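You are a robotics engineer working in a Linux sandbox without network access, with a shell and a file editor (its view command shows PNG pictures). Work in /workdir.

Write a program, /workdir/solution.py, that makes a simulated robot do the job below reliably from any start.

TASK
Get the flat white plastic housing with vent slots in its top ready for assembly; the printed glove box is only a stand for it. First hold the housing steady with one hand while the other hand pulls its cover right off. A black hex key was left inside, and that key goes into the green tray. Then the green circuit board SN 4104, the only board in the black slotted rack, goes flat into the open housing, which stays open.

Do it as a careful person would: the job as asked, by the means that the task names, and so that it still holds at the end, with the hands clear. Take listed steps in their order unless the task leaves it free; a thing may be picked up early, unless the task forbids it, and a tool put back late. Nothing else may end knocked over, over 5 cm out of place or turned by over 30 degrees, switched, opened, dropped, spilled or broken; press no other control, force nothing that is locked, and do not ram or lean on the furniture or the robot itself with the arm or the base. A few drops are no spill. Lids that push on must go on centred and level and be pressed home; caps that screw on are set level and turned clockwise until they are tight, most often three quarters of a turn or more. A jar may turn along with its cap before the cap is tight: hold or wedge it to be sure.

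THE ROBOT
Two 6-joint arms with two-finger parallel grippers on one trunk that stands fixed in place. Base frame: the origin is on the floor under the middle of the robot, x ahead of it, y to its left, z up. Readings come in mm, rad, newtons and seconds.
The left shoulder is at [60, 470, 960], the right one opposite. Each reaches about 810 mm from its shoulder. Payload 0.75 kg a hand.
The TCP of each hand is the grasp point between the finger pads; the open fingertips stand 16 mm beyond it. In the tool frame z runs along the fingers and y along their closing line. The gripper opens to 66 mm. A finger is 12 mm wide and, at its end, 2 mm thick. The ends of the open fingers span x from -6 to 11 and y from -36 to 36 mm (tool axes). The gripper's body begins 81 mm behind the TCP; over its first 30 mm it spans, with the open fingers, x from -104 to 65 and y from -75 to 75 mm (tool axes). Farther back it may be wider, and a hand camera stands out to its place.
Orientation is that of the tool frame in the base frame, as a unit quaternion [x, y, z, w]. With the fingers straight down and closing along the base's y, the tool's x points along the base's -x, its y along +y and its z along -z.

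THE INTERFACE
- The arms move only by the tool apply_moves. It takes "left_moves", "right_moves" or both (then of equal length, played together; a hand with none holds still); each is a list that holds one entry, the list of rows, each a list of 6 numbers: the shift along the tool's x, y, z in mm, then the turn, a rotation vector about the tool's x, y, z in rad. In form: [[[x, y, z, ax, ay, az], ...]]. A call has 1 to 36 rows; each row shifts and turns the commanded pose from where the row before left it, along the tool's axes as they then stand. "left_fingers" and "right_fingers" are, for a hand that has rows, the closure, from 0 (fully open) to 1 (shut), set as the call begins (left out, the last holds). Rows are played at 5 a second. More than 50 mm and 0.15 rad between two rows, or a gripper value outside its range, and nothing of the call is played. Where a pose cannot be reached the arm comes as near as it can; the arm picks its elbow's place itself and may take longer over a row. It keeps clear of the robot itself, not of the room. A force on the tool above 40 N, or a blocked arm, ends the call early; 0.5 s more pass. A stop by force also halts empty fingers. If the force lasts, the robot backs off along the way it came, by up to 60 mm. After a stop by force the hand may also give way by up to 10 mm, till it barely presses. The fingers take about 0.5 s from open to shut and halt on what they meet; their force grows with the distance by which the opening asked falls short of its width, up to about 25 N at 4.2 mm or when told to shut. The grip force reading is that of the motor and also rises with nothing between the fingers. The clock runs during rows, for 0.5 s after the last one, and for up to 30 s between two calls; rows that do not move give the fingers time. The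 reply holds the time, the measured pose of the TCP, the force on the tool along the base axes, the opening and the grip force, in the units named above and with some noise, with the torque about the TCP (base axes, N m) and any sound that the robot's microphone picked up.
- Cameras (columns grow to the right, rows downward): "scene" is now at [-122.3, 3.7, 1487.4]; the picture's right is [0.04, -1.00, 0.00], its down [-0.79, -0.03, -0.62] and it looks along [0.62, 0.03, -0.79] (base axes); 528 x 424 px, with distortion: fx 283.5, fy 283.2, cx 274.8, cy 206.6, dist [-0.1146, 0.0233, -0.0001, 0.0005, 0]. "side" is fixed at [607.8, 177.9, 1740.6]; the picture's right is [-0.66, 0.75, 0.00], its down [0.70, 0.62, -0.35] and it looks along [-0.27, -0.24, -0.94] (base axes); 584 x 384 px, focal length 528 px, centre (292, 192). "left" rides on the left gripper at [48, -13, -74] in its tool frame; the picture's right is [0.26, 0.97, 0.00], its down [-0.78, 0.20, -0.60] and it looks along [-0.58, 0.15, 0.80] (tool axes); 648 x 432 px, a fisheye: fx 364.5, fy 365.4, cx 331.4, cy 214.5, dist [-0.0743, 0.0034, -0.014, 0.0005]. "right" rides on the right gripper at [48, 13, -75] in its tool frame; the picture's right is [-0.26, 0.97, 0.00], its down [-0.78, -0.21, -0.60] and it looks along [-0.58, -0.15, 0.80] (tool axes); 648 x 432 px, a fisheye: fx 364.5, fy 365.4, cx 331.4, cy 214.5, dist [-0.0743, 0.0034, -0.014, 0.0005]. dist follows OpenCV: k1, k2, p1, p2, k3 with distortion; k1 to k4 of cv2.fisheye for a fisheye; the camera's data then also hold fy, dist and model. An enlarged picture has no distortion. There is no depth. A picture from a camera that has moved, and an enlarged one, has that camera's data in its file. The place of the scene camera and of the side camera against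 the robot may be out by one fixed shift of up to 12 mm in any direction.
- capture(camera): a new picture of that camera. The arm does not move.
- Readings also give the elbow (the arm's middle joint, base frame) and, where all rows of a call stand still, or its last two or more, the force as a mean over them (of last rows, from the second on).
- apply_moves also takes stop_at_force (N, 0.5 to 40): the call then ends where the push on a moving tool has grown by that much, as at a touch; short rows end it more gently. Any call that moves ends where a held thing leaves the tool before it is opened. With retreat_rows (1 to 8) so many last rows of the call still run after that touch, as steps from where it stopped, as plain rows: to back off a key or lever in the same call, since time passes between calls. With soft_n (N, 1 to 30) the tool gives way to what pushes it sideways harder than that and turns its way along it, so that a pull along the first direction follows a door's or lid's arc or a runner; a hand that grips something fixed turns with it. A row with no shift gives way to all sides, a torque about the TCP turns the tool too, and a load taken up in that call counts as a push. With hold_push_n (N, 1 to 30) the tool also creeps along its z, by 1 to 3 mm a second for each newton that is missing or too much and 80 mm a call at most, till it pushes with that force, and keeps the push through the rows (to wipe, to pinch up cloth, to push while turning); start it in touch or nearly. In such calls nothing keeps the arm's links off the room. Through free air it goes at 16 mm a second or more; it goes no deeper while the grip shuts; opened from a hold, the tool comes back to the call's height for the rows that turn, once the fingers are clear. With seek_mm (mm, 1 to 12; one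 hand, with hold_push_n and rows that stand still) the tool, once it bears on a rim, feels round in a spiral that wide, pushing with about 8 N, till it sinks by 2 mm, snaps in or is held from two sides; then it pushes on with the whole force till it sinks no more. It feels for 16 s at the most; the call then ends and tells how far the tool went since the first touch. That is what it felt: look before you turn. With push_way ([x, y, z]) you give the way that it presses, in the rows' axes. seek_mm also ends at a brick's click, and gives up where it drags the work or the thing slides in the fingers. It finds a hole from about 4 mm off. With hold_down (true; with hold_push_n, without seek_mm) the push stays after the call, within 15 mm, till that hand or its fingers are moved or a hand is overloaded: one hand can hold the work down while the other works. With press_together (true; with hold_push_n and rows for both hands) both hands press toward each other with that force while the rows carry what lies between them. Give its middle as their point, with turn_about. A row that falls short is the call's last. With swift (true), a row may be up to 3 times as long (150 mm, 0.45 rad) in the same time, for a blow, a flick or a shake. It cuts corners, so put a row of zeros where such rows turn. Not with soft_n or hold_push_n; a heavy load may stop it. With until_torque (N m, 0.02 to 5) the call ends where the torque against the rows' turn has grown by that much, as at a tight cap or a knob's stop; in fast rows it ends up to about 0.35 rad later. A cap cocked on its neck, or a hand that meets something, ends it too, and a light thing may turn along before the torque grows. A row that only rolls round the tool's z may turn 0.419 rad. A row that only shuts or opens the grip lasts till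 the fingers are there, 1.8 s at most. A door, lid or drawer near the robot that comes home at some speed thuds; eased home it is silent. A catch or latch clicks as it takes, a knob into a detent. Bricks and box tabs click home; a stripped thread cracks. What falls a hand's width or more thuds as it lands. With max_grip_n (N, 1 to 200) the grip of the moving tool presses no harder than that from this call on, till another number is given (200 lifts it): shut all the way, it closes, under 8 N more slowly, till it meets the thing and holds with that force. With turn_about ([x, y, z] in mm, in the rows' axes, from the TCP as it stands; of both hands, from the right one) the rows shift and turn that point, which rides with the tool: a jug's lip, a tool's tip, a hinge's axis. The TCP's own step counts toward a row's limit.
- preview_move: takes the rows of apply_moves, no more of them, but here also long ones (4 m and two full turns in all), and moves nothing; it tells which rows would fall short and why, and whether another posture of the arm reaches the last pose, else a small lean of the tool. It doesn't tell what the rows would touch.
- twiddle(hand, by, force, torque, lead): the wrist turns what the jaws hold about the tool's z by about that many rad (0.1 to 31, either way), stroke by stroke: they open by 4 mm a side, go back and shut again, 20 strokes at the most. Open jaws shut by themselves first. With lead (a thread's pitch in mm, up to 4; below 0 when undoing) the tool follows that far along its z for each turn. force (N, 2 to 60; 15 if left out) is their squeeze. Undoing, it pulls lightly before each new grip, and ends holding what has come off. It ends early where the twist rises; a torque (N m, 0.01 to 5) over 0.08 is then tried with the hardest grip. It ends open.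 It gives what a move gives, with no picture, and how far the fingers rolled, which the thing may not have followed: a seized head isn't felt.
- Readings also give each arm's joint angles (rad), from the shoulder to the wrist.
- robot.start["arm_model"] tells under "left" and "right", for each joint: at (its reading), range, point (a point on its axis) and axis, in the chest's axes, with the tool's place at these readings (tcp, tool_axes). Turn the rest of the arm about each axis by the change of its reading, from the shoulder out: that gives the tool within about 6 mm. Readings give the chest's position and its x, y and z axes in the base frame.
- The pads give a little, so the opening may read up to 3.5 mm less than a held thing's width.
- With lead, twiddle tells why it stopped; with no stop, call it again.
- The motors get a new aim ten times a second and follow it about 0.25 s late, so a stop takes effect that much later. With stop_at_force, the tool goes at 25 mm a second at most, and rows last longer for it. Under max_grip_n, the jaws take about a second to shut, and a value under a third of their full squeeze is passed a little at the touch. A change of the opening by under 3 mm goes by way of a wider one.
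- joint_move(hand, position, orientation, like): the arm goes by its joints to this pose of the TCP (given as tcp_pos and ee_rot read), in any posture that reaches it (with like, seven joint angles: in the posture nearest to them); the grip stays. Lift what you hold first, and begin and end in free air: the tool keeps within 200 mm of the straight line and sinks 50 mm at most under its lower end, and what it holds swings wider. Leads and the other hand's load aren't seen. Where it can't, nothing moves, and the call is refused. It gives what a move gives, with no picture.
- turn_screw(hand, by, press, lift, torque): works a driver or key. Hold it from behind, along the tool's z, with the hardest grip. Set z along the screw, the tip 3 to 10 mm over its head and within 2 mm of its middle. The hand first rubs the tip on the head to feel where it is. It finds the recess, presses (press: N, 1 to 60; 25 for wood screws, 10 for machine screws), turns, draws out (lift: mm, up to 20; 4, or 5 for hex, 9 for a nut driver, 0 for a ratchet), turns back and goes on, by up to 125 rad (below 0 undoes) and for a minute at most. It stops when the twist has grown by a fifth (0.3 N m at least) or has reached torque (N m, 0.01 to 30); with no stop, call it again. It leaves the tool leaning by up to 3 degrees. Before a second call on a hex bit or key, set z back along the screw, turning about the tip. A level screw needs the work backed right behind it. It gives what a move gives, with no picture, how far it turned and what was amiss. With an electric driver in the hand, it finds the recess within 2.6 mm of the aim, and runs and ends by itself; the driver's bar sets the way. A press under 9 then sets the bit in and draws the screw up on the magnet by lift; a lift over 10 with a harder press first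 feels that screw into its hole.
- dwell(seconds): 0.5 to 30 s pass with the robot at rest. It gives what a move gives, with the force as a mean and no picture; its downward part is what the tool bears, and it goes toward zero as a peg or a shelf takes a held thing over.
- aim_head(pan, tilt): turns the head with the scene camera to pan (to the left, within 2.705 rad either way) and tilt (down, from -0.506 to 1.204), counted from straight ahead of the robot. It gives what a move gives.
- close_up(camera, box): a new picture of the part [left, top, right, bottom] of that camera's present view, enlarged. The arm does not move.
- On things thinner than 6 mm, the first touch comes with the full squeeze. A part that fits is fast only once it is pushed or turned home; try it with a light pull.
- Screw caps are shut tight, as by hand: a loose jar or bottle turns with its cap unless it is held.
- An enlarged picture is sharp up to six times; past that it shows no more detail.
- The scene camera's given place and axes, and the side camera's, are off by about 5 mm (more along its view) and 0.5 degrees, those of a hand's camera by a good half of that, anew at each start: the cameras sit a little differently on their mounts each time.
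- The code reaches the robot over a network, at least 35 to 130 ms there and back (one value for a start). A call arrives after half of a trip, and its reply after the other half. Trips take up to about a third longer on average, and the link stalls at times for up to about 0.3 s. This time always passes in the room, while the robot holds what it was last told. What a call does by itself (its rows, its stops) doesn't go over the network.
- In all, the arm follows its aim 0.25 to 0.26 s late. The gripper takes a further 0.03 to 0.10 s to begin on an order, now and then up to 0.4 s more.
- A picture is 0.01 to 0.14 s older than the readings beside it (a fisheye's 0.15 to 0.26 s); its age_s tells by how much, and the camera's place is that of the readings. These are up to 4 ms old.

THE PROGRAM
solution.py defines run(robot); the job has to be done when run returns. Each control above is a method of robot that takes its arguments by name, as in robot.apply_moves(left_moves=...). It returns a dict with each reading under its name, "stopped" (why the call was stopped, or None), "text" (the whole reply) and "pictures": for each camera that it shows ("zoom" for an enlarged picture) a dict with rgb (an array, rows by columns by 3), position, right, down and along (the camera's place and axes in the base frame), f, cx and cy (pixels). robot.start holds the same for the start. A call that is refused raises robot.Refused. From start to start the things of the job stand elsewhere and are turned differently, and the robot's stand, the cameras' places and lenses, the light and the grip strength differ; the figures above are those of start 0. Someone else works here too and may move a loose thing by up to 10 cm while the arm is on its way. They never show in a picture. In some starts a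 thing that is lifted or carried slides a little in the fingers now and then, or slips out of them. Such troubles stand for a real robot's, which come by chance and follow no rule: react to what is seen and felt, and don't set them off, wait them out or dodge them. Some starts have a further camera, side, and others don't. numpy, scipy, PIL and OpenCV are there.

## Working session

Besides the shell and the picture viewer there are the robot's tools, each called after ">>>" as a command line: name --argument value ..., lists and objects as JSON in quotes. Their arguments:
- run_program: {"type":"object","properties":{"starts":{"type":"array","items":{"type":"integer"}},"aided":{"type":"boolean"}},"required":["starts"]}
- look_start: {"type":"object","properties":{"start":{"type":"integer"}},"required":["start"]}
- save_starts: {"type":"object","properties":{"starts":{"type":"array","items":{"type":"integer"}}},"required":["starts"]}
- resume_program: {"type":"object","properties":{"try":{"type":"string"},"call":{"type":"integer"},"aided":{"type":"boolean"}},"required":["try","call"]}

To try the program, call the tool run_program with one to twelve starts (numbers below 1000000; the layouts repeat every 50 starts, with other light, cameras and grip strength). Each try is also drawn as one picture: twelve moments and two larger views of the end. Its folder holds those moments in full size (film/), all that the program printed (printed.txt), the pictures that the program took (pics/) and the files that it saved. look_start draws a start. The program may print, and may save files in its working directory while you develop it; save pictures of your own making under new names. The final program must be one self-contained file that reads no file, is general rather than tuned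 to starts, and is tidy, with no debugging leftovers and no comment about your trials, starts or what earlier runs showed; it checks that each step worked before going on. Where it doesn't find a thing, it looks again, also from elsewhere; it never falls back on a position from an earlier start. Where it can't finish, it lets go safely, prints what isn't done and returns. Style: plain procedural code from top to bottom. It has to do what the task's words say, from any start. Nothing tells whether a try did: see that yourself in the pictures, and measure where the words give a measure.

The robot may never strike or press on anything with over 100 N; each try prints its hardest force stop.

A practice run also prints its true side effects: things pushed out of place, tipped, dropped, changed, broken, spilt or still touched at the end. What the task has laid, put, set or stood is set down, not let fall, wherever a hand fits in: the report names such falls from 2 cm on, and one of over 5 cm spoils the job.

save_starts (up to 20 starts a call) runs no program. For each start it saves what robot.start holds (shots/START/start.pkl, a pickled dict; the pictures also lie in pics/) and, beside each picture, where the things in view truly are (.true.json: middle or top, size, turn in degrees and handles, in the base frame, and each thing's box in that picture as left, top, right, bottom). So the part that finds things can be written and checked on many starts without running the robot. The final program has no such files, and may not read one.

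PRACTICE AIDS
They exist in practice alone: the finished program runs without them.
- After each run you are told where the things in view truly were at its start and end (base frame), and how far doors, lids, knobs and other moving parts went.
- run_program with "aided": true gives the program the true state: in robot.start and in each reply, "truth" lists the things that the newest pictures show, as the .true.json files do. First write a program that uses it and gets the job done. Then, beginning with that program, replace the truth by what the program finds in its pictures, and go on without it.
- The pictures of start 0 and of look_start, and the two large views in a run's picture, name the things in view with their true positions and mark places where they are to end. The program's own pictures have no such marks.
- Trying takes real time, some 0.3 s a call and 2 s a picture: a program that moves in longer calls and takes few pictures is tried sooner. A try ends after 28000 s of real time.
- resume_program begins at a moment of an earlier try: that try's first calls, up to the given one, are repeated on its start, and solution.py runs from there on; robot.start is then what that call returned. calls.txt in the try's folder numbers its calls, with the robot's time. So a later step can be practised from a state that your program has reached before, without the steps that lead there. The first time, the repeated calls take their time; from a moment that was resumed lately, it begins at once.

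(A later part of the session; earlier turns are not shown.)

```bash
cd /workdir && cat src/p1.py
```

```text
# ---------------------------------------------------------------- pictures

def project(camera, points):
    x, y, z = at(inv(camera['pose']), np.atleast_2d(points)).T
    k = camera.get('dist')
    if camera.get('model') == 'fisheye':
        radius = np.hypot(x, y) + 1e-9
        angle = np.arctan2(radius, z)
        scale = angle * np.polyval([k[3], k[2], k[1], k[0], 1], np.minimum(angle, 1.2) ** 2) / radius
    else:
        scale = 1 / np.maximum(z, 1e-3)
        if k is not None:
            scale = scale * np.polyval([k[4], k[1], k[0], 1], np.minimum((x * x + y * y) * scale ** 2, 2.5))
    return np.column_stack([camera['cx'] + camera['f'] * x * scale,
                            camera['cy'] + camera.get('fy', camera['f']) * y * scale])


def as_camera(picture):
    axes = np.column_stack([picture['right'], picture['down'], picture['along']])
    return dict(picture, pose=pose(axes, picture['position']), grey=picture['rgb'].astype(np.float32).mean(2))


def placed(name, camera):
    """The camera at its present place; that of a hand follows from the hand's corrected pose."""
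    return dict(camera, pose=hand_pose(name) @ ARMS[name]['mount']) if name in ARMS else camera


def capture(name):
    STATE['lenses'][name] = as_camera(STATE['robot'].capture(camera=name)['pictures'][name])
    return placed(name, STATE['lenses'][name])


def close_up(name, centre, radius):
    """An enlarged picture of what lies within radius of centre, or None if that is out of view."""
    lens = placed(name, STATE['lenses'][name])
    middle = project(lens, centre)[0]
    half = lens['f'] * np.arctan(radius / norm(centre - lens['pose'][:3, 3]))
    size = np.array(lens['rgb'].shape[1::-1])
    box = np.concatenate([np.clip(middle - half, 0, size), np.clip(middle + half, 0, size)])
    if min(box[2:] - box[:2]) < 20:
        return None
    reply = STATE['robot'].close_up(camera=name, box=[int(edge) for edge in box])
    return placed(name, as_camera(reply['pictures']['zoom']))


def plan_view(camera, frame, half, scale, layer='grey'):
    """The picture redrawn on the frame's xy plane, scale pixels to the mm: rows along its x, columns along its y."""
    steps = (np.arange(int(2 * half * scale)) + 0.5) / scale - half
    x, y = np.meshgrid(steps, steps, indexing='ij')
    pixels = project(camera, at(frame, np.column_stack([x.ravel(), y.ravel(), 0 * x.ravel()])))
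    return cv2.remap(camera[layer], np.clip(pixels, -9, 9999).astype(np.float32).reshape(*x.shape, 2), None,
                     cv2.INTER_LINEAR)


def plan_points(frame, half, scale, cells):
    cells = np.atleast_2d(cells)
    return at(frame, np.column_stack([(cells + 0.5) / scale - half, np.zeros(len(cells))]))


def disc(pixels):
    return cv2.getStructuringElement(cv2.MORPH_ELLIPSE, (int(pixels) | 1,) * 2)


# ---------------------------------------------------------------- fitting a thing's edges to a picture

def edge(start, end, bright, step=3.0, trim=0.0):
    """Samples of a straight edge: point, direction, and the side that is brighter."""
    start, end = np.array(start, float), np.array(end, float)
    length, way = norm(end - start), unit(end - start)
    along = np.linspace(trim, length - trim, int((length - 2 * trim) / step) + 2)
    return np.column_stack([start + along[:, None] * way, np.tile([*way, *bright], (len(along), 1))])


def rectangle(x0, x1, y0, y1, z, inside, step, trim):
    """The edges of a rectangle that is brighter (inside 1) or darker (-1) than its surroundings."""
    sides = [([x0, y0, z], [x0, y1, z], X), ([x1, y0, z], [x1, y1, z], -X),
             ([x0, y0, z], [x1, y0, z], Y), ([x0, y1, z], [x1, y1, z], -Y)]
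    return np.vstack([edge(a, b, inside * way, step, min(trim, norm(np.subtract(b, a)) / 2.2)) for a, b, way in sides])


def seek_edges(camera, frame, edges, reach, either=False):
    """Looks across each sample for the strongest step in brightness within reach (mm)."""
    pixels = project(camera, at(frame, edges[:, :3]))
    along = project(camera, at(frame, edges[:, :3] + 0.1 * edges[:, 3:6])) - pixels
    along /= norm(along, axis=1, keepdims=True) + 1e-12
    across = along[:, ::-1] * [-1, 1]
    per_mm = 10 * ((project(camera, at(frame, edges[:, :3] + 0.1 * edges[:, 6:9])) - pixels) * across).sum(1)
    across *= np.sign(per_mm)[:, None]
    span = np.clip(reach * np.abs(per_mm), 1.5, 40)[:, None]
    steps = np.arange(-np.ceil(span.max()) - 2, np.ceil(span.max()) + 2.1, 0.5)
    lines = pixels[:, None] + steps[None, :, None] * across[:, None]
    profile = sum(map_coordinates(camera['grey'], (lines + aside * along[:, None]).T[::-1], order=1, cval=np.nan).T
                  for aside in (-1.5, 0, 1.5)) / 3
    slope = np.nan_to_num(2 * gaussian_filter1d(profile, 1.6, axis=1, order=1))
    slope = np.where(np.reshape(either, (-1, 1)), np.abs(slope), slope)
    peaks = (slope >= np.roll(slope, 1, 1)) & (slope >= np.roll(slope, -1, 1)) & (np.abs(steps) <= span)
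    best = np.clip(np.where(peaks, slope * (1 - 0.5 * (steps / span) ** 2), 0).argmax(1), 1, len(steps) - 2)
    before, top, after = (slope[np.arange(len(edges)), best + i] for i in (-1, 0, 1))
    offset = steps[best] + 0.25 * (before - after) / np.minimum(before - 2 * top + after, -1e-9)
    seen = peaks[np.arange(len(edges)), best] & (top > 1.2) & (np.abs(per_mm) > 0.25)
    return pixels + offset[:, None] * across, across, seen


def fit_pose(camera, frame, points, pixels, across, spread, stiffness):
    """Moves the frame till its points show at the pixels, measured across; stiffness holds back turns and shifts."""
    moved = np.zeros(6)
    for _ in range(6):
        world = at(frame, points)
        shown = project(camera, world)
        miss = ((pixels - shown) * across).sum(1)
        slope = np.column_stack([((project(camera, world + 0.01 * way) - shown) * across).sum(1) * 100
                                 for way in (X, Y, Z)])
        jacobian = np.hstack([np.cross(world - frame[:3, 3], slope), slope])
        weight = 1 / (1 + (miss / spread) ** 2) ** 2
        change = np.linalg.solve(jacobian.T @ (jacobian * weight[:, None]) + np.diag(stiffness),
                                 jacobian.T @ (weight * miss) - stiffness * moved)
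        moved += change
        frame = pose(Rotation.from_rotvec(change[:3]).as_matrix() @ frame[:3, :3], frame[:3, 3] + change[3:])
    return frame, miss


FREE = np.array([30, 30, 30, 1e-3, 1e-3, 1e-3])
HARDLY_TURNED = np.array([1e4, 1e4, 1e4, 0.05, 0.05, 0.05])
LEVEL = np.array([1e9, 1e9, 300, 0.05, 0.05, 0.05])
ON_THE_LEVEL = np.array([1e9, 1e9, 300, 0.05, 0.05, 1e5])
SHIFTED_ONLY = np.array([1e9, 1e9, 1e9, 0.05, 0.05, 1e5])


def fit_edges(camera, frame, edges, reaches, stiffness=FREE, either=False):
    """Refines a pose by its edges. Returns it with the share of the samples in view that lie on an edge."""
    for reach in reaches:
        pixels, across, seen = seek_edges(camera, frame, edges, reach, either)
        if seen.sum() < 12:
            return frame, 0.0
        per_mm = camera['f'] / norm(frame[:3, 3] - camera['pose'][:3, 3])
        frame, miss = fit_pose(camera, frame, edges[seen, :3], pixels[seen], across[seen],
                               max(0.4, 0.25 * reach * per_mm), stiffness)
    in_view = np.all((pixels > 0) & (pixels < camera['grey'].shape[::-1]), axis=1)
    return frame, float((np.abs(miss) < max(1.0, 0.3 * per_mm)).sum() / max(in_view.sum(), 0.4 * len(edges)))


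def contrast(camera, frame, edges, shifts, limit):
    """For each shift of the frame, the mean step in brightness over its edges."""
    sides = []
    for side in (1, -1):
        points = at(frame, edges[:, :3] + side * edges[:, 6:9])[None] + shifts[:, None]
        pixels = project(camera, points.reshape(-1, 3))
        sides.append(map_coordinates(camera['grey'], pixels.T[::-1], order=1, cval=np.nan).reshape(len(shifts), -1))
    return np.clip(np.nan_to_num(sides[0] - sides[1]), -limit / 3, limit).mean(1)


def ridges(view, scale, width):
    """How much brighter each pixel is than the ground beside it, for things narrower than width."""
    grey = cv2.GaussianBlur(view.astype(np.float32).min(2), (0, 0), 0.5 * scale)
    return cv2.morphologyEx(grey, cv2.MORPH_TOPHAT, disc(width * scale))


def match_boxes(camera, plane, half, scale, features, boxes, headings):
    """Where on the plane a pattern of boxes (x0, x1, y0, y1, z, colour) matches the features best: score and pose."""
    layers = cv2.GaussianBlur(features(plan_view(camera, plane, half, scale, 'rgb'), scale), (0, 0), 1.5 * scale)
    sight = at(inv(plane), camera['pose'][:3, 3])
    results = []
    for angle in headings:
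        corners = [np.array([[x0, y0, z], [x0, y1, z], [x1, y1, z], [x1, y0, z]]) @ turn(Z, angle).T
                   - z * sight / sight[2] for x0, x1, y0, y1, z, _ in boxes]
        middle = int((np.abs(corners).max() + 4) * scale)
        pattern = np.zeros((2 * middle + 1, 2 * middle + 1, *layers.shape[2:]), np.uint8)
        for box, points in zip(boxes, corners):
            cv2.fillConvexPoly(pattern, (16 * (points[:, 1::-1] * scale + middle)).astype(np.int32), box[5], shift=4)
        pattern = cv2.GaussianBlur(pattern.astype(np.float32), (0, 0), 1.5 * scale)
        scores = cv2.matchTemplate(layers, pattern, cv2.TM_CCOEFF_NORMED)
        scores[cv2.matchTemplate(layers, pattern, cv2.TM_CCOEFF) < 0.02 * pattern.var() * pattern.size] = 0
        cell = np.add(np.unravel_index(scores.argmax(), scores.shape), middle)
        results.append((scores.max(), pose(plane[:3, :3] @ turn(Z, angle), plan_points(plane, half, scale, cell)[0])))
    return max(results, key=lambda result: result[0])


# ---------------------------------------------------------------- the hand's own fingers

FINGER_EDGES = np.vstack([line for side in (-1, 1) for line in (
    edge([-6.1, side * 33.2, -4], [-17, side * 36.05, -36], [-0.5, -0.8 * side, 0], 2),
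    edge([5.45, side * 36, -3], [10, side * 45.25, -25], [0.7, 0, 0.7], 2),
    edge([-3, side * 32.95, 0], [3, side * 32.95, 0], [0, -0.9 * side, 0.4], 1.5))])


def calibrate_mount(hand, picture):
    """Sets the camera's place on the hand by where the open fingers show. Tells whether they showed well."""
    camera = dict(picture, pose=ARMS[hand]['mount'], grey=60 * np.log(picture['grey'] + 15))
    steps = np.arange(-8, 8.1, 0.8)
    shifts = np.array([[a, b, c] for a in steps for b in steps for c in np.arange(-9, 9.1, 1.5)])
    shifts = shifts @ camera['pose'][:3, :3].T
    fingers = pose(origin=shifts[contrast(camera, pose(), FINGER_EDGES, shifts, 30).argmax()])
    fingers, share = fit_edges(camera, fingers, FINGER_EDGES, (1.5, 1, 0.7), HARDLY_TURNED)
    if share > 0.85:
        ARMS[hand]['mount'] = inv(fingers) @ camera['pose']
    return share > 0.85


# ---------------------------------------------------------------- the cover

HALF_DEPTH, HALF_WIDTH, WALL = 64.0, 71.5, 4.0
TRAY_HALF, TRAY_HEIGHT, TRAY_FLOOR, RACK_HEIGHT = 72.0, 25.0, 4.0, 60.0
RIM_Z, FLOOR_Z, STAND_Z, BENCH_Z = -6.0, -30.0, -34.0, -100.0
SLOT_ENDS = np.array([[x, y, 0] for y in np.arange(-30, 31, 6) for x in (-5, 45)])
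SLOT_EDGES = np.vstack([rectangle(-5, 45, y - 1, y + 1, 0, -1, 6, 2) for y in SLOT_ENDS[::2, 1]])
COVER_EDGES = np.vstack([SLOT_EDGES, rectangle(-63.5, 63.5, -71, 71, -0.7, 1, 4, 6)])


def find_slot_ends(camera, plane, half, scale=2):
    """The ends of eleven evenly spaced thin dark bars on a bright ground, or None."""
    view = cv2.GaussianBlur(plan_view(camera, plane, half, scale), (0, 0), 0.45 * scale)
    ground = cv2.morphologyEx(view, cv2.MORPH_CLOSE, disc(5 * scale))
    for level in (0.06, 0.03, 0.1, 0.015):
        dark = (ground - view > level * ground) & (ground > 90)
        _, labels, stats, _ = cv2.connectedComponentsWithStats(dark.astype(np.uint8))
        bars = []
        for label in np.flatnonzero((stats[:, 4] > 30 * scale ** 2) & (stats[:, 4] < 300 * scale ** 2)):
            cells = np.argwhere(labels == label)
            spread, ways = np.linalg.eigh(np.cov(cells.T / scale))
            way = ways[:, 1] * np.sign(ways[0, 1] + 1e-9)
            along = (cells - cells.mean(0)) @ way
            if 36 < np.ptp(along) / scale < 68 and spread[0] < 2.2:
                bars.append(plan_points(plane, half, scale, cells.mean(0) + np.outer([along.min(), along.max()], way)))
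        for bar in bars:
            way = unit(bar[1] - bar[0])
            offsets = np.mean(bars, 1) - bar.mean(0)
            aside = offsets @ np.cross(plane[:3, 2], way)
            row = np.flatnonzero((np.abs(offsets @ way) < 12) & (aside > -1) & (aside < 78))
            row = row[np.argsort(aside[row])]
            if len(row) == 11 and np.ptp(np.diff(aside[row])) < 2.5:
                return np.array(bars)[row].reshape(-1, 3)
    return None


def find_cover(camera, guess, half=140):
    """The pose of the middle of the cover's top, by its vent slots and outline, or None."""
    ends = None if camera is None else find_slot_ends(camera, guess, half)
    if ends is None:
        return None
    way = unit((ends[1::2] - ends[::2]).mean(0))
    axes = np.column_stack([way, np.cross(guess[:3, 2], way), guess[:3, 2]])
    cover = pose(axes, ends.mean(0) - axes @ SLOT_ENDS.mean(0))
    cover, _ = fit_pose(camera, cover, np.tile(SLOT_ENDS, (2, 1)), np.tile(project(camera, ends), (2, 1)),
                        np.repeat(np.eye(2), len(ends), 0), 1e3, FREE * 10)
    cover, share = fit_edges(camera, cover, SLOT_EDGES, (2, 1.2))
    return fit_edges(camera, cover, COVER_EDGES, (2.5, 1.5, 1))[0] if share > 0.4 else None


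# ---------------------------------------------------------------- the open housing

def rim_outline(inset, inside):
    """The edges of the housing's outline with its round corners, drawn in by inset."""
    x, y, radius = HALF_DEPTH - 8, HALF_WIDTH - 8, 8 - inset
    corners = [[*np.sign(way) * [x, y, 0] + radius * way + Z * RIM_Z, *np.cross(Z, way), *-inside * way]
               for way in turn(Z[None] * np.arange(0.5, 12)[:, None], 30) @ X]
    return np.vstack([rectangle(-x - radius, x + radius, -y - radius, y + radius, RIM_Z, inside, 3, radius), corners])


RIM_EDGES = np.vstack([rim_outline(0.3, 1), rim_outline(WALL, -1)])
RIGHT_WALL_EDGES = edge([-52, WALL - HALF_WIDTH, RIM_Z], [52, WALL - HALF_WIDTH, RIM_Z], -Y)


def find_right_wall(camera, housing, stiffness=ON_THE_LEVEL):
    """The housing's pose by the inner edge of the wall that the pushed cover has laid bare, or None."""
    if camera is None:
        return None
    edges = RIGHT_WALL_EDGES
    shifts = np.outer(np.arange(-10, 10.1, 0.5), housing[:3, 1])
    housing = shifted(housing, shifts[contrast(camera, housing, edges, shifts, 60).argmax()])
    housing, share = fit_edges(camera, housing, edges, (2.5, 1.5, 1), stiffness + [0, 0, 0, 1e3, 0, 0])
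    STATE['dbg'] = share
    return housing if share > 0.35 else None


def blue_print(view):
    """Where a picture shows the blue print of the glove box."""
    tones = np.log(cv2.GaussianBlur(view.astype(np.float32), (0, 0), 0.7) + 20)
    tones -= np.percentile(tones, 90, axis=(0, 1))
    return ((tones[..., 2] - tones[..., :2].max(2) > 0.1) & (tones[..., 2] > -0.5)).astype(np.float32)


def match_rim(camera, guess, slack):
    """Where near the guess, in its plane, the edges match a white rim with no print inside best: score and pose."""
    colours = plan_view(camera, shifted(guess, Z * RIM_Z), slack + 100, 1, 'rgb')
    view, prints = colours.mean(2), blue_print(colours)
    slopes = np.dstack(np.gradient(cv2.GaussianBlur(np.maximum(view, 0.8 * np.percentile(view, 98)), (0, 0), 0.9)))
    matches = []
    for angle in np.arange(-12, 12.1, 1.5) if slack > 20 else (-1.5, 0, 1.5):
        scores, points = 0, RIM_EDGES.reshape(-1, 3, 3) @ turn(Z, angle).T
        for point, _, bright in points:
            row, column = (point[:2] + 100).astype(int)
            steps = slopes[row:row + 2 * slack + 1, column:column + 2 * slack + 1] @ bright[:2]
            scores = scores + np.clip(steps, -3, 3) + steps * (1.5 if abs(bright[0] * bright[1]) > 0.25 else 0.3)
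        outline = cv2.convexHull((0.95 * points[:, 0, 1::-1] + 100).astype(np.int32))
        inside = cv2.matchTemplate(prints, cv2.fillConvexPoly(np.zeros((200, 200), np.float32), outline, 1), cv2.TM_CCORR)
        scores = scores / len(points) - np.minimum(inside / 60, 1.5)
        scores = scores * np.where(norm(np.indices(scores.shape) - slack, axis=0) < 16, 1, 0.8)
        shift = np.subtract(np.unravel_index(scores.argmax(), scores.shape), slack)
        matches.append((scores.max(), guess @ pose(turn(Z, angle), [*shift, 0])))
    return max(matches, key=lambda match: match[0])


def find_rim(camera, guess):
    """A score and the open housing's pose, level and at the height of the guess."""
    score, housing = match_rim(camera, guess, 110)
    return score, fit_edges(camera, housing, RIM_EDGES, (1.5, 1.2, 1), ON_THE_LEVEL)[0]


def find_rim_close_by(camera, guess):
    """The open housing's full pose within 15 mm of the guess, or None where its rim doesn't show clearly."""
    if camera is None:
        return None
    fits = [fit_edges(camera, match_rim(camera, shifted(guess, Z * rise), 15)[1], RIM_EDGES, (2, 1.5, 1))
            for rise in range(-9, 10, 3)]
    scores = [share * contrast(camera, housing, RIM_EDGES, np.zeros((1, 3)), 25)[0] for housing, share in fits]
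    STATE['dbg'] = round(float(max(scores)), 1)
    return fits[np.argmax(scores)][0] if max(scores) > 7 else None


# ---------------------------------------------------------------- the key, the tray and room on the bench

KEY_ARMS = np.array([[[-22, 0, 0], [55, 0, 0]], [[-34, 12, 0], [-34, 30, 0]]])
KEY_ENDS = np.vstack([edge([58, -1, 0], [58, 1, 0], X, 0.7), edge([-35, 32.5, 0], [-33, 32.5, 0], Y, 0.7)])
KEY_LINE = np.vstack([np.linspace([55, 0, 0], [-24, 0, 0], 33), [[-27, 0.5, 0], [-30, 2, 0], [-32, 4, 0], [-33.5, 7, 0]],
                      np.linspace([-34, 10, 0], [-34, 30, 0], 9)])
KEY_MIDDLE = np.array([10.5, 15, 0])


def fit_key(camera, guess):
    """The key's pose within some mm of the guess, at the same height and lean, or None.

    The origin is on the long arm beside the centre of mass, and x runs to that arm's end.
    """
    if camera is None:
        return None
    eye = at(inv(guess), camera['pose'][:3, 3])
    across = [unit(np.cross(end - start, eye - start)) for start, end in KEY_ARMS]
    edges = np.vstack([KEY_ENDS] + [edge(*(arm + 2.7 * side * way), side * way, step)
                                    for arm, way, step in zip(KEY_ARMS, across, (3, 2)) for side in (-1, 1)])
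    camera = dict(camera, grey=camera['rgb'].max(2).astype(np.float32))
    shifts = np.array(list(product(range(-8, 9), range(-8, 9), [0.0])))
    key = shifted(guess, shifts[contrast(camera, guess, edges, shifts, 40).argmax()])
    key, share = fit_edges(camera, key, edges, (4, 3, 2, 1.5), ON_THE_LEVEL)
    lines = (at(key, np.linspace(*KEY_ARMS[0], 15) + aside * across[0]) for aside in (0, -7, 7))
    body, *sides = (np.median(map_coordinates(camera['grey'], project(camera, line).T[::-1], order=1))
                    for line in lines)
    STATE['dbg'] = round(share, 2), round(float(body)), round(float(min(sides)))
    return key if share > 0.45 and min(sides) > 1.3 * body + 10 else None


def dark_bars(camera, plane, within, scale=2):
    """Each thin dark shape of about the key's size: its pixels, and the ends of its straight part on the plane."""
    if camera is None:
        return
    half = within + 60
    view = cv2.GaussianBlur(plan_view(camera, plane, half, scale, 'rgb').max(2).astype(np.float32), (0, 0), 1)
    ground = cv2.morphologyEx(view, cv2.MORPH_CLOSE, disc(12 * scale))
    dark = (view < 0.68 * ground).astype(np.uint8)
    _, labels, stats, _ = cv2.connectedComponentsWithStats(dark)
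    depth = cv2.distanceTransform(cv2.morphologyEx(dark, cv2.MORPH_CLOSE, disc(2 * scale)), cv2.DIST_L2, 5)
    spine = (depth > cv2.dilate(depth, disc(3)) - 0.6) & (depth > scale)
    for label in np.flatnonzero((stats[:, 4] > 200 * scale ** 2) & (stats[:, 4] < 1500 * scale ** 2)):
        points = plan_points(pose(), half, scale, np.argwhere((labels == label) & spine))
        if len(points) < 60 or np.abs(points.mean(0)).max() > within:
            continue
        bands = []
        for angle in range(180):
            aside = points @ turn(Z, angle) @ Y
            counts = np.convolve(np.bincount((2 * (aside - aside.min())).astype(int)), np.ones(5))
            bands.append((counts.max(), angle, aside.min() + counts.argmax() / 2 - 0.75))
        _, angle, middle = max(bands)
        along, aside, _ = (points @ turn(Z, angle)).T
        along = along[np.abs(aside - middle) < 3]
        if 45 < np.ptp(along) < 130 and len(along) > 0.4 * len(points):
            ends = at(plane @ pose(turn(Z, angle)), [[along.min(), middle, 0], [along.max(), middle, 0]])
            yield project(camera, at(plane, points[::1 + len(points) // 250])), ends


def shape_misses(key, shapes):
    """How far (mm) the key's middle line lies from the dark shapes (camera, pixels), and they from it."""
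    gaps = [cdist(pixels, project(camera, at(key, KEY_LINE))) * norm((key - camera['pose'])[:3, 3]) / camera['f']
            for camera, pixels in shapes]
    return np.concatenate([gap.min(axis) for gap in gaps for axis in (0, 1)])


def key_guesses(ends, shapes, rolls):
    """Poses of the key with its long arm along the ends, those that cover the shapes best first."""
    way = unit(ends[1] - ends[0])
    line = pose(np.column_stack([way, unit(np.cross(Z, way)), np.cross(way, unit(np.cross(Z, way)))]), ends.mean(0))
    guesses = [line @ pose(turn(Z, back)) @ pose(turn(X, roll), X * shift)
               for back in (0, 180) for roll in rolls for shift in (-18, -12, -6)]
    return sorted(guesses, key=lambda guess: shape_misses(guess, shapes).mean())


def find_key(camera, floor, within):
    """The pose of a key that lies flat on the floor, or None."""
    for pixels, ends in dark_bars(camera, shifted(floor, Z * 2.5), within):
        key = key_guesses(ends, [(camera, pixels)], (0, 180))[0]
        key = fit_key(camera, key) if shape_misses(key, [(camera, pixels)]).mean() < 3.5 else None
        if key is not None:
            return key
    return None


def settle_key(guess, shapes):
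    """How far the key's pose that covers the shapes best is from them, and that pose."""
    def moved(change):
        return guess @ pose(Rotation.from_rotvec(change[:3] / 30).as_matrix(), change[3:])

    fit = least_squares(lambda change: shape_misses(moved(change), shapes), np.zeros(6), loss='soft_l1', max_nfev=30)
    return fit.fun.mean(), moved(fit.x)


def find_fallen_key(camera, other, plane, within):
    """The pose of a key at any height and lean, by two pictures from different places, or None."""
    for (pixels, ends), (other_pixels, other_ends) in product(*(dark_bars(c, plane, within) for c in (camera, other))):
        eyes, shapes = np.array([camera['pose'], other['pose']])[:, :3, 3], [(camera, pixels), (other, other_pixels)]
        other_ends = other_ends if (ends[1] - ends[0]) @ (other_ends[1] - other_ends[0]) > 0 else other_ends[::-1]
        ends = np.array([eyes[0] + rays[0] * np.linalg.lstsq(rays.T, eyes[1] - eyes[0], rcond=None)[0][0]
                         for rays in np.stack([ends, other_ends], 1) - eyes])
        miss, key = min((settle_key(guess, shapes) for guess in key_guesses(ends, shapes, range(0, 360, 30))[:4]),
                        key=lambda fit: fit[0])
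        if abs(key[2, 2]) > 0.98:
            key = pose(Rotation.align_vectors([Z * key[2, 2]], [key[:3, 2]])[0].as_matrix() @ key[:3, :3], key[:3, 3])
        STATE['miss'] = round(float(miss), 2)
        if miss < 1.6 and abs(key[2, 3] - plane[2, 3]) < 90 and fit_key(camera, key) is not None:
            return key
    return None


def greenness(view):
    red, green, blue = cv2.GaussianBlur(view.astype(np.float32), (0, 0), 1).transpose(2, 0, 1)
    return (green - np.maximum(red, blue)) / (green + 20)


def find_tray(camera, plane, half):
    """The pose of the middle of the green tray's rim, taken to lie in the plane, or None."""
    if camera is None:
        return None
    green = greenness(plan_view(camera, plane, half, 1, 'rgb')) > 0.2
    green = cv2.morphologyEx(cv2.medianBlur(green.astype(np.uint8), 5), cv2.MORPH_CLOSE, disc(27))
    _, labels, stats, _ = cv2.connectedComponentsWithStats(green)
    for label in 1 + np.argsort(-stats[1:, 4])[:3]:
        middle, size, angle = cv2.minAreaRect(np.argwhere(labels == label))
        STATE['dbg'] = round(size[0]), round(size[1]), int(stats[label, 4])
        if 120 < min(size) and max(size) < 195 and stats[label, 4] > 11000:
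            return pose(plane[:3, :3] @ turn(Z, angle), plan_points(plane, half, 1, middle)[0])
    return None


def green_around(camera, place, radius):
    """Whether the tray's green shows all round a place, wherever the black fingers and key don't hide it."""
    view = plan_view(camera, pose(origin=place), radius, 1, 'rgb')
    open_view = (view.max(2) > 95) & (norm(np.indices(view.shape[:2]) - radius, axis=0) < radius)
    STATE['dbg'] = round(open_view.mean(), 2), round((greenness(view) > 0.2)[open_view].mean(), 3)
    return open_view.mean() > 0.3 and (greenness(view) > 0.2)[open_view].mean() > 0.93


def bench_room(camera, plane, half, scale):
    """For each cell of the plan view, how far the bare bench reaches round it. The plane's origin is on the bench."""
    view = cv2.GaussianBlur(plan_view(camera, plane, half, scale, 'rgb').astype(np.float32), (0, 0), 2.5 * scale)
    smooth = (cv2.morphologyEx(np.log(view + 20), cv2.MORPH_GRADIENT, disc(3)).max(2) < 0.06) & (view.min(2) > 50)
    smooth = cv2.morphologyEx(smooth.astype(np.uint8), cv2.MORPH_OPEN, disc(10 * scale))
    _, labels = cv2.connectedComponents(smooth, connectivity=4)
    near = norm(np.indices(smooth.shape) / scale - half, axis=0) < 220
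    bench = labels == np.bincount(labels[near & (smooth > 0)], minlength=2).argmax()
    bench = cv2.morphologyEx(bench.astype(np.uint8), cv2.MORPH_CLOSE, disc(14 * scale))
    return cv2.distanceTransform(np.pad(bench, 1), cv2.DIST_L2, 5)[1:-1, 1:-1] / scale


# ---------------------------------------------------------------- the circuit board

BOARD_DEPTH, BOARD_WIDTH, BOARD_THICKNESS = 55.0, 62.5, 1.6
BOARD_OUTLINE = rectangle(-BOARD_DEPTH, BOARD_DEPTH, -BOARD_WIDTH, BOARD_WIDTH, 0, 1, 4, 9)
SHIELDS = [(-46.1, -15.7, y - 17.06, y + 17.06) for y in (-22, 18.06)]
SHIELD_WINDOWS = [(x, x + 12.05, y, y + 13.9) for x0, _, y0, _ in SHIELDS
                  for x in (x0 + 2.1, x0 + 16.25) for y in (y0 + 2.1, y0 + 18.1)]
LABEL = (-10.8, -1.6, -40.1, -9.9)
CAN_EDGES = np.array([[x + 3.2 * way[0], y + 3.2 * way[1], 11, *np.cross(Z, way), *-way]
                      for x, y in ((12, 36), (35, 43), (15, -46)) for way in turn(Z[None] * np.arange(8)[:, None], 45) @ X])
BOARD_EDGES = np.vstack([BOARD_OUTLINE, CAN_EDGES, rectangle(*LABEL, 0, 1, 3, 1.5)]
                        + [rectangle(*shield, 3.8, 1, 3, 2) for shield in SHIELDS]
                        + [rectangle(*window, 3.8, -1, 4, 3) for window in SHIELD_WINDOWS])
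BOARD_BOXES = ([(*shield, 4, (200, 0)) for shield in SHIELDS] + [(*window, 4, (0, 0)) for window in SHIELD_WINDOWS]
               + [(*LABEL, 0, (150, 0)), (-32, -8, 45, 54, 5, (200, 0)),
                  (3, 19, 7.5, 16.5, 8, (0, 250)), (4.5, 21.5, -10, -2, 8, (0, 250))])


def board_features(view, scale):
    red, green, blue = view.astype(np.float32).transpose(2, 0, 1)
    yellow = np.clip((np.minimum(red, green) - blue) / (green + 30) - 0.15, 0, 0.35) / 0.35
    return np.dstack([2 * np.minimum(ridges(view, scale, 13), 100), 250 * yellow])


def find_board(camera, guess, half, rises=(0,), headings=range(0, 360, 8), stiffness=FREE):
    """The pose of the middle of the board's top, by its shield frames, label and yellow capacitors, or None."""
    def match(planes, half, scale, headings):
        return max((match_boxes(camera, plane, half, scale, board_features, BOARD_BOXES, headings) for plane in planes),
                   key=lambda result: result[0])

    if camera is None:
        return None
    _, board = match([guess @ pose(origin=Z * rise) for rise in rises], half, 0.8, headings)
    sight = (board[:3, 3] - camera['pose'][:3, 3]) / 30
    score, board = match([shifted(board, step * sight) for step in range(-2, 3)], 90, 1.2, range(-4, 5, 2))
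    either = np.arange(len(BOARD_EDGES)) < len(BOARD_OUTLINE)
    fits = [fit_edges(camera, board, BOARD_EDGES, (2.5, 2.5, 2, 1.2, 1.2), stiffness, either)]
    for lean in (24, 12, 9, 9, 6, 6, 4) if stiffness is FREE and score > 0.38 else ():
        if fits[-1][1] > 0.8:
            break
        leaning = [board @ pose(turn(axis, angle)) for axis in (X, Y) for angle in (-lean, lean)] + [board]
        better = match([shifted(plane, lean / 9 * step * sight) for plane in leaning for step in (-1, -0.5, 0, 0.5, 1)],
                       90, 1, np.linspace(-lean, lean, 2 * (lean // 8) + 3))
        if better[0] > score + 0.002:
            score, board = better
            fits.append(fit_edges(camera, board, BOARD_EDGES, (2.5, 2.5, 2, 1.2, 1.2), stiffness, either))
    board, share = max(fits, key=lambda fit: fit[1])
    STATE['dbg'] = round(float(score), 2), round(share, 2), len(fits)
    return board if score > 0.4 and share > 0.3 else None
```

```bash
cd /workdir && cat src/p3.py && sed -n 1,260p src/p4.py
```

```text
# ---------------------------------------------------------------- looking round

def set_up(robot):
    STATE.update(robot=robot, reply=robot.start, heard=[], top=shoulder('left')[2] - 35, surveyed=False, cover=None,
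                 key_fell=False, failed_grips=[],
                 lenses={name: as_camera(picture) for name, picture in robot.start['pictures'].items()})
    for hand in SIDE:
        joints = read_joints(hand)
        ARMS[hand] = dict(order=joints + JOINT_SAG, aim=joints, way=np.zeros(6, int), stiction=np.zeros(2),
                          loaded=False, stopped=False, closure=0.0,
                          mount=inv(read_pose(hand)) @ STATE['lenses'][hand]['pose'])
        forget_errors(hand)


def park(hand):
    home = pose(pointing(0, 90), [230, -560 * SIDE[hand], 1120])
    if norm(tip(hand) - home[:3, 3]) > 30:
        travel(hand, home)


def check_cameras():
    """Each hand's camera looks at its open fingers, from further places if the ground behind them is too dark."""
    for hand in SIDE:
        park(hand)
        brightest = 0
        for ahead, inward in ((0, 0), (40, -60), (40, 90), (80, 200)):
            move(hand, pose(pointing(0, 90), [230 + ahead, (inward - 560) * SIDE[hand], 1120]), width=OPENING)
            picture = capture(hand)
            brightest = np.maximum(brightest, picture['grey'])
            if calibrate_mount(hand, dict(picture, grey=brightest)):
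                break
        park(hand)
    return True


def scene_close_up(centre, radius):
    """Turns the head to a place and enlarges it."""
    way = centre - STATE['lenses']['scene']['pose'][:3, 3]
    STATE['robot'].aim_head(pan=float(np.arctan2(way[1], way[0])), tilt=float(np.arctan2(-way[2], norm(way[:2]))))
    capture('scene')
    return close_up('scene', centre, radius)


def survey_shut_housing():
    """Enlarges the brightest patches within reach till one shows the vent slots. Returns the housing's pose."""
    plane = pose(origin=[430, 0, shoulder('left')[2] - 60])
    for head_tilt in (0.85, 0.7, 1.0, 0.85):
        STATE['robot'].aim_head(pan=0.0, tilt=head_tilt)
        whiteness = cv2.blur(plan_view(capture('scene'), plane, 300, 0.25, 'rgb').min(2).astype(np.float32), (24, 24))
        whiteness -= 0.3 * norm(np.indices(whiteness.shape) - len(whiteness) / 2, axis=0)
        for _ in range(6):
            cell = np.unravel_index(whiteness.argmax(), whiteness.shape)
            guess = pose(origin=plan_points(plane, 300, 0.25, np.array(cell))[0])
            cover = find_cover(scene_close_up(guess[:3, 3], 140), guess)
            if cover is not None:
                camera = scene_close_up(cover[:3, 3], 110)
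                closer = find_cover(camera, levelled(cover))
                cover = cover if closer is None else closer
                if not STATE['surveyed']:
                    STATE.update(top=cover[2, 3], surveyed=True)
                sight = (cover - camera['pose'])[:3, 3]
                return shifted(levelled(cover), sight * (STATE['top'] - cover[2, 3]) / sight[2])
            cv2.circle(whiteness, cell[::-1], 28, 0, -1)
    raise RuntimeError('the housing with its vent slots is not in sight')


def survey_open_housing():
    """The open housing's pose by the scene camera, whose view the hands must leave free."""
    guess, found = STATE['housing'], []
    for ahead in (0, -30, 30):
        found.append(find_rim(scene_close_up(at(guess, [ahead, 0, 0]), 180), guess))
        score, housing = max(found, key=lambda result: result[0])
        if score > 3.5:
            break
    if score < 1:
        raise RuntimeError('the open housing is not in sight')
    STATE['housing'] = housing
    return housing


def survey_tray(housing):
    for aside, half in ((270, 260), (100, 520)):
        plane = shifted(housing, [0, aside, BENCH_Z + TRAY_HEIGHT / 2])
        tray = find_tray(scene_close_up(plane[:3, 3], half), plane, half)
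        if tray is not None:
            return shifted(tray, Z * TRAY_HEIGHT / 2)
    raise RuntimeError('the green tray is not in sight')


def survey_board(housing):
    """The board's pose by the scene camera, sought in the housing and then ever more widely, and the picture.

    The picture has a further layer that marks what is black, like the rack, or close to black.
    """
    searches = [([0, 0, FLOOR_Z], 110, (0, 20), (-4, 0, 4, 176, 180, 184))]
    searches += [([30, aside, BENCH_Z + RACK_HEIGHT / 2], 300, (0,), range(0, 360, 8)) for aside in (-290, -100, -480)]
    for shift, half, rises, headings in searches:
        plane = shifted(housing, shift)
        camera = scene_close_up(plane[:3, 3], min(half, 280))
        board = find_board(camera, plane, half, rises, headings)
        if board is not None and BENCH_Z - 18 < board[2, 3] - STATE['top'] < 40:
            black = cv2.erode(camera['grey'], disc(7)) < 0.55 * np.percentile(camera['grey'], 75)
            return levelled(board) if tilt(board) < 5 else board, dict(camera, black=black)
    raise RuntimeError('the circuit board is not in sight')


def view_poses(hand, axes, target, floor):
    """Hand poses with these axes, above floor, from which the camera sees the target past the fingers."""
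    for aside in (0, -14, 14, -26, 26):
        for ahead in (17, 10, 26, 36):
            for distance in (200, 170, 150, 230, 260):
                sight = axes @ unit([-np.tan(np.radians(ahead)), np.tan(np.radians(aside - 7 * SIDE[hand])), 1])
                view = pose(axes, target - distance * sight - axes @ ARMS[hand]['mount'][:3, 3])
                if view[2, 3] > floor:
                    yield view


def go_to_view(hand, axes, target, floor, width=OPENING, load=NOTHING):
    for reach in (570, FULL_REACH - 6):
        view = first_reachable(hand, view_poses(hand, axes[:3, :3], target, floor), reach)
        if view is not None:
            return travel(hand, view, width, load)
    raise RuntimeError(f'the {hand} hand cannot get a view of {target.round()}')


def wall_axes(pitch, lean):
    """Fingers astride a wall that runs along x, dipping by pitch in its plane and leaning across it; camera on top."""
    return turn(X, lean) @ pointing(0, pitch, 180)


def lowest_corner(axes):
    return 4.85 * abs(axes[2, 0])


def housing_boxes(housing, thing, margin=3):
    """What the hand has to keep out of: for a thing in the housing its walls, else all of it and its stand."""
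    top = RIM_Z + margin
    if np.all(np.abs((inv(housing) @ thing)[:2, 3]) < [HALF_DEPTH, HALF_WIDTH]):
        x, y = HALF_DEPTH - WALL - margin, HALF_WIDTH - WALL - margin
        return [(housing, -x - 25, -x, -y, y, top), (housing, x, x + 25, -y, y, top),
                (housing, -x - 25, x + 25, -y - 25, -y, top), (housing, -x - 25, x + 25, y, y + 25, top),
                (housing, -400, 400, -400, 400, STAND_Z + margin)]
    x, y = HALF_DEPTH + margin, HALF_WIDTH + margin
    return [(housing, -x, x, -y, y, top), (housing, -x - 10, x + 10, -y - 60, y + 60, STAND_Z)]


def obstacles(housing, thing, over_stand):
    """The housing or its walls, its stand with a margin over it, and the bench."""
    return housing_boxes(housing, thing)[:-1] + [(STATE['home'], -66, 66, -112, 112, STAND_Z + over_stand),
                                                 (housing, -999, 999, -999, 999, BENCH_Z - 10)]


# ---------------------------------------------------------------- taking the cover off

BRACE_AXES = pointing(-90, 33, 180)
SLIDE = 28


def look_at_cover(hand, axes, guess):
    """The cover's pose as the hand sees it with these axes, or None."""
    radius = 110
    for _ in range(4):
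        go_to_view(hand, axes, at(guess, [10, 0, 0]), STATE['top'] + 45)
        seen = find_cover(close_up(hand, guess[:3, 3], radius), guess, radius + 30)
        if seen is not None and radius == 110 and norm((seen - guess)[:2, 3]) < 35:
            return seen
        guess, radius = (guess, 220) if seen is None else (pose(guess, [*seen[:2, 3], STATE['top']]), 110)
    return None


def sight_shut_housing(hand, axes, housing):
    """Calibrates the arm on the shut housing, whose place the scene camera tells. Returns the housing's pose."""
    forget_errors(hand)
    for limit in (30, 60, 60):
        seen = look_at_cover(hand, axes, housing)
        if seen is not None and norm((seen - housing)[:2, 3]) < limit:
            calibrate(hand, seen, housing)
            return housing
        park(hand)
        housing = survey_shut_housing()
    raise RuntimeError(f'the {hand} camera does not find the cover')


def brace(housing):
    """Sets both left fingertips against the housing's left wall, under the cover. Returns their place."""
    target = housing @ pose(BRACE_AXES, [0, HALF_WIDTH + 3, STAND_Z + 7.5])
    move('left', shifted(target, [0, 18, 22]), width=56)
    move('left', shifted(target, [0, 8, 1]), 10, 2.5)
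    move('left', target, 5, [3, 1.5, 1.5])
    return target[:3, 3]


def withdraw_brace():
    shift_hand('left', [0, 30, 2], 10)
    shift_hand('left', [0, 10, 70])


def push_axes(housing):
    options = [housing @ pose(wall_axes(pitch, lean), [0, -HALF_WIDTH - 10, 0])
               for lean in (0, 8, 16, 24, 32) for pitch in (80, 70, 60, 50, 45)]
    for reach in (535, 555, 580):
        option = first_reachable('right', options, reach, [25 * Y])
        if option is not None:
            return option[:3, :3]
    raise RuntimeError('the housing is out of reach')


def approach_edge(cover, axes, height):
    """Sets the right fingertips before the cover's right edge, height above the rim. Returns the pose of the touch."""
    touch = pose(axes, at(cover, [0, -HALF_WIDTH, RIM_Z + height + lowest_corner(axes)]) - 4 * Y)
    move('right', shifted(touch, [0, -16, 25]), width=3)
    move('right', shifted(touch, [0, -12, 0]), 8, [4, 3, 1.5])
    move('right', shifted(touch, [0, -3, 0]), 4, [3, 2, 0.9])
    return touch


def unlatch(touch, braced):
    """Pushes the cover's edge, with the left hand holding against it. Tells whether the fingertips got on."""
    outward = unit((touch[:3, 3] - shoulder('right')) * [1, 1, 0])
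    yielding = unit(Y - 0.7 * outward * outward[1])
    for _ in range(16):
        advance = tip('right') - touch[:3, 3]
        if advance[1] > 9 or lag('right')[1] > 22:
            break
        nudge('right', 2.5 * yielding - X * np.clip(0.6 * advance[0], -1.5, 1.5))
        given = (tip('left') - braced) * [1, 1, 0]
        if norm(given) > 1.2:
            nudge('left', np.clip(-0.7 * given, -2, 2))
    got_on = (tip('right') - touch[:3, 3])[1] > 9
    if not got_on:
        shift_hand('right', -3 * Y)
    move('left', pose(aimed_pose('left'), braced + 20 * Y), 5)
    return got_on


def slide_cover(housing, touch, distance, expected):
    """Pushes the loose cover along the rim, then looks. Returns the poses of the housing and the cover."""
    if distance:
        move('right', shifted(touch, Y * distance), 3, [6, 2.5, 6])
    shift_hand('right', [0, -4, 0])
    shift_hand('right', [0, -3, 50])
    cover = look_at_cover('right', wall_grip(housing), shifted(housing, Y * expected))
    if cover is None:
        raise RuntimeError('the right camera does not find the cover')
    bare = find_right_wall(close_up('right', housing[:3, 3], 110), housing)
    if bare is None:
        bare = housing if any('pop' in sound for sound in STATE['heard']) else cover
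    return bare, cover


def wall_grip(housing, depth=13):
    options = [housing @ pose(wall_axes(pitch, lean), [-25, WALL / 2 - HALF_WIDTH, RIM_Z - depth])
               for lean, pitch in ((0, 80), (0, 70), (0, 60), (3, 60), (4, 52), (5, 45), (5, 40))]
    for reach in (550, 570, 590):
        grip = first_reachable('right', options, reach, [25 * Z])
        if grip is not None:
            return shifted(grip, Z * lowest_corner(grip))
    raise RuntimeError("the housing's wall is out of reach")


def overhang(housing, cover):
    return (inv(housing) @ cover)[1, 3]


def loosen_cover():
    """Unlatches the cover against the left hand and slides it aside. Notes where it and the housing then lie."""
    height = 2.5
    for _ in range(6):
        housing = survey_shut_housing()
        home = sight_shut_housing('left', housing[:3, :3] @ BRACE_AXES, housing)
        braced, axes = brace(home), push_axes(home)
        housing = sight_shut_housing('right', axes, survey_shut_housing())
        if norm((housing - home)[:2, 3]) < 10:
            STATE.setdefault('home', home)
            touch = approach_edge(housing, axes, height)
            distance = SLIDE * unlatch(touch, braced)
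            housing, cover = slide_cover(housing, touch, distance, distance)
            for _ in range(3):
                if 8 < overhang(housing, cover) < SLIDE - 5:
                    touch = approach_edge(pose(cover, [*cover[:2, 3], STATE['top']]), axes, height)
                    housing, cover = slide_cover(housing, touch, SLIDE + 1 - overhang(housing, cover), SLIDE)
            if overhang(housing, cover) > 15:
                STATE.update(housing=housing, cover=cover)
                return
            height += -2 if distance else 2
        withdraw_brace()
        park('right')
    raise RuntimeError('the cover does not come loose')


def hold_housing(housing):
    """Pinches the bare right wall, after a look from close by. Returns the housing's pose."""
    for _ in range(4):
        travel('right', shifted(wall_grip(housing), Z * 36), 12)
        seen = find_right_wall(close_up('right', at(housing, [-10, -HALF_WIDTH, RIM_Z]), 60), housing, SHIFTED_ONLY)
        housing = housing if seen is None else seen
        grip = wall_grip(housing)
        move('right', shifted(grip, Z * 22), 8, [4, 1.2, 3])
        move('right', grip, 5)
        if tip('right')[2] < grip[2, 3] + 8 and 0.3 < set_fingers('right', 0) < WALL + 3:
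            return housing
        set_fingers('right', 12)
        shift_hand('right', Z * 25)
    raise RuntimeError("the right hand gets no hold of the housing's wall")


def cover_rest(spot, azimuth, depth, slope, pitch, width, back=0):
    """The left hand's pose under the near edge of the cover, whose far edge is on the bench and which slopes so."""
    axes, way, length = pointing(azimuth, pitch, 90), turn(Z, azimuth) @ X, 2 * HALF_WIDTH - depth
    edge_place = spot + way * (HALF_WIDTH - back) + turn(Z, azimuth) @ turn(Y, slope) @ [-length, 0, 0] + 2 * Z
    return pose(axes, edge_place + axes[:, 1] * np.sign(axes[2, 1]) * width / 2)


def laying_poses(spot, azimuth, depth):
    """The left hand's way in laying the cover down: above the spot, with the far edge down, and then open."""
    touch = cover_rest(spot, azimuth, depth, 32, 32, 3)
    return [pose(pointing(azimuth, 16, 90), touch[:3, 3] + Z * 80), touch,
            *(cover_rest(spot, azimuth, depth, slope, pitch, OPENING, back)
              for slope, pitch, back in ((11, 46, 0), (1, 62, 8), (0.5, 70, 40)))]


def choose_cover_spot(tray, housing, half=380, scale=0.5):
    """A bare place on the bench, no nearer to its front edge than the tray or the housing, and the hand's azimuth."""
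    plane = pose(origin=tray[:3, 3] - Z * TRAY_HEIGHT)
    room = bench_room(scene_close_up(plane[:3, 3] + 100 * Y, half), plane, half, scale)
    front = (min(tray[0, 3], housing[0, 3]) - 5 - plane[0, 3] + half) * scale
    cells = np.argwhere(room[::5, ::5] > 85) * 5
    cells = cells[cells[:, 0] > front]
    spots, rooms = plan_points(plane, half, scale, cells), room[tuple(cells.T)]
    costs = np.abs(norm(spots - plane[:3, 3], axis=1) - 235) - 4 * np.minimum(rooms, 125) - 30 * np.minimum(rooms, 98)
    for least_room in (50, 0):
        for index in np.argsort(costs):
            for azimuth in (-90, -75, -60, -45, -30, -15, 0):
                behind = cells[index] - 170 * scale * turn(Z, azimuth)[:2, 0]
                free = behind[0] < front or map_coordinates(room, behind[:, None], order=0)[0] >= least_room
                if free and strain('left', *laying_poses(spots[index], azimuth, 15)) < 50:
                    return spots[index], azimuth
    raise RuntimeError('there is no room on the bench for the cover')


def holds_cover():
    return 2.5 < opening('left') < 9


def pull_cover(housing):
    """Pinches the cover's overhang with the left hand and pulls it off. Returns how deep it is held, or None."""
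    for _ in range(4):
        cover = look_at_cover('left', BRACE_AXES, STATE['cover'])
        if cover is None or cover[2, 3] < STATE['top'] - 15 or tilt(cover) > 15:
            return None
        STATE['cover'], depth = cover, np.clip(overhang(housing, cover) - 5, 10, 20)
        pinch = cover @ pose(pointing(-90, 8, 90), [0, HALF_WIDTH - depth, -3])
        travel('left', shifted(pinch, [0, depth + 30, 50]), width=30)
        move('left', shifted(pinch, [0, depth + 12, 0]), 12, 3)
        move('left', pinch, 6, 3)
        set_fingers('left', 0)
        for pull, step in (([0, 25, 8], 5), ([0, 60, 45], 8), ([0, 150, 55], 15)):
            if holds_cover():
                move('left', shifted(pinch, pull), step)
        if holds_cover():
            return depth
        set_fingers('left', 30)
        withdraw_brace()
    raise RuntimeError('the left hand gets no hold of the cover')


def lay_cover(spot, azimuth, depth):
    """Sets the far edge on the bench, then lowers the near edge on the lower finger and draws that out."""
    corners = np.array([[x, 0, z] for x in (-HALF_DEPTH, HALF_DEPTH) for z in (0, 2 * HALF_WIDTH - depth)])
    above, touch, *lowering = laying_poses(spot, azimuth, depth)
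    travel('left', above, load=corners, step=15)
    move('left', shifted(touch, Z * 25), 12, 3)
    move('left', touch, 5)
    for width in (14, 30, OPENING):
        set_fingers('left', width, 2)
    for frame in lowering:
        press_to('left', frame, 5)
    shift_hand('left', Z * 120, 25)


def release_housing(housing):
    """Draws the housing a little toward the arm that would otherwise have to stretch, and lets it go."""
    home = STATE['home'][:3, 3]
    right, left = (norm((home - shoulder(hand))[:2]) for hand in ('right', 'left'))
    wanted = (np.clip(right - 630, 0, 36) * unit([-0.45, -0.9, 0]) if right > left
              else np.clip(left - 640, 0, 36) * unit([-0.45, 0.9, 0]))
    shift = (home + wanted - housing[:3, 3]) * [1, 1, 0]
    if norm(wanted) > 8 or norm(shift) > 20:
        press_to('right', shifted(hand_pose('right'), shift), 4)
        STATE['housing'] = shifted(housing, shift)
    set_fingers('right', 14)
    shift_hand('right', Z * 50, 10)


def open_housing():
    """Takes the cover off the held housing and lays it on the bench. Tells whether the housing is open."""
    if STATE['cover'] is None:
        loosen_cover()
    housing = hold_housing(STATE['housing'])
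    grip = tip('right')
    withdraw_brace()
    park('left')
    spot, azimuth = choose_cover_spot(survey_tray(housing), housing)
    depth = pull_cover(housing)
    if depth is not None:
        lay_cover(spot, azimuth, depth)
    release_housing(shifted(housing, (tip('right') - grip) * [1, 1, 0]))
    park('left')
    park('right')
    cover = find_cover(scene_close_up(STATE['housing'][:3, 3], 140), STATE['housing'])
```

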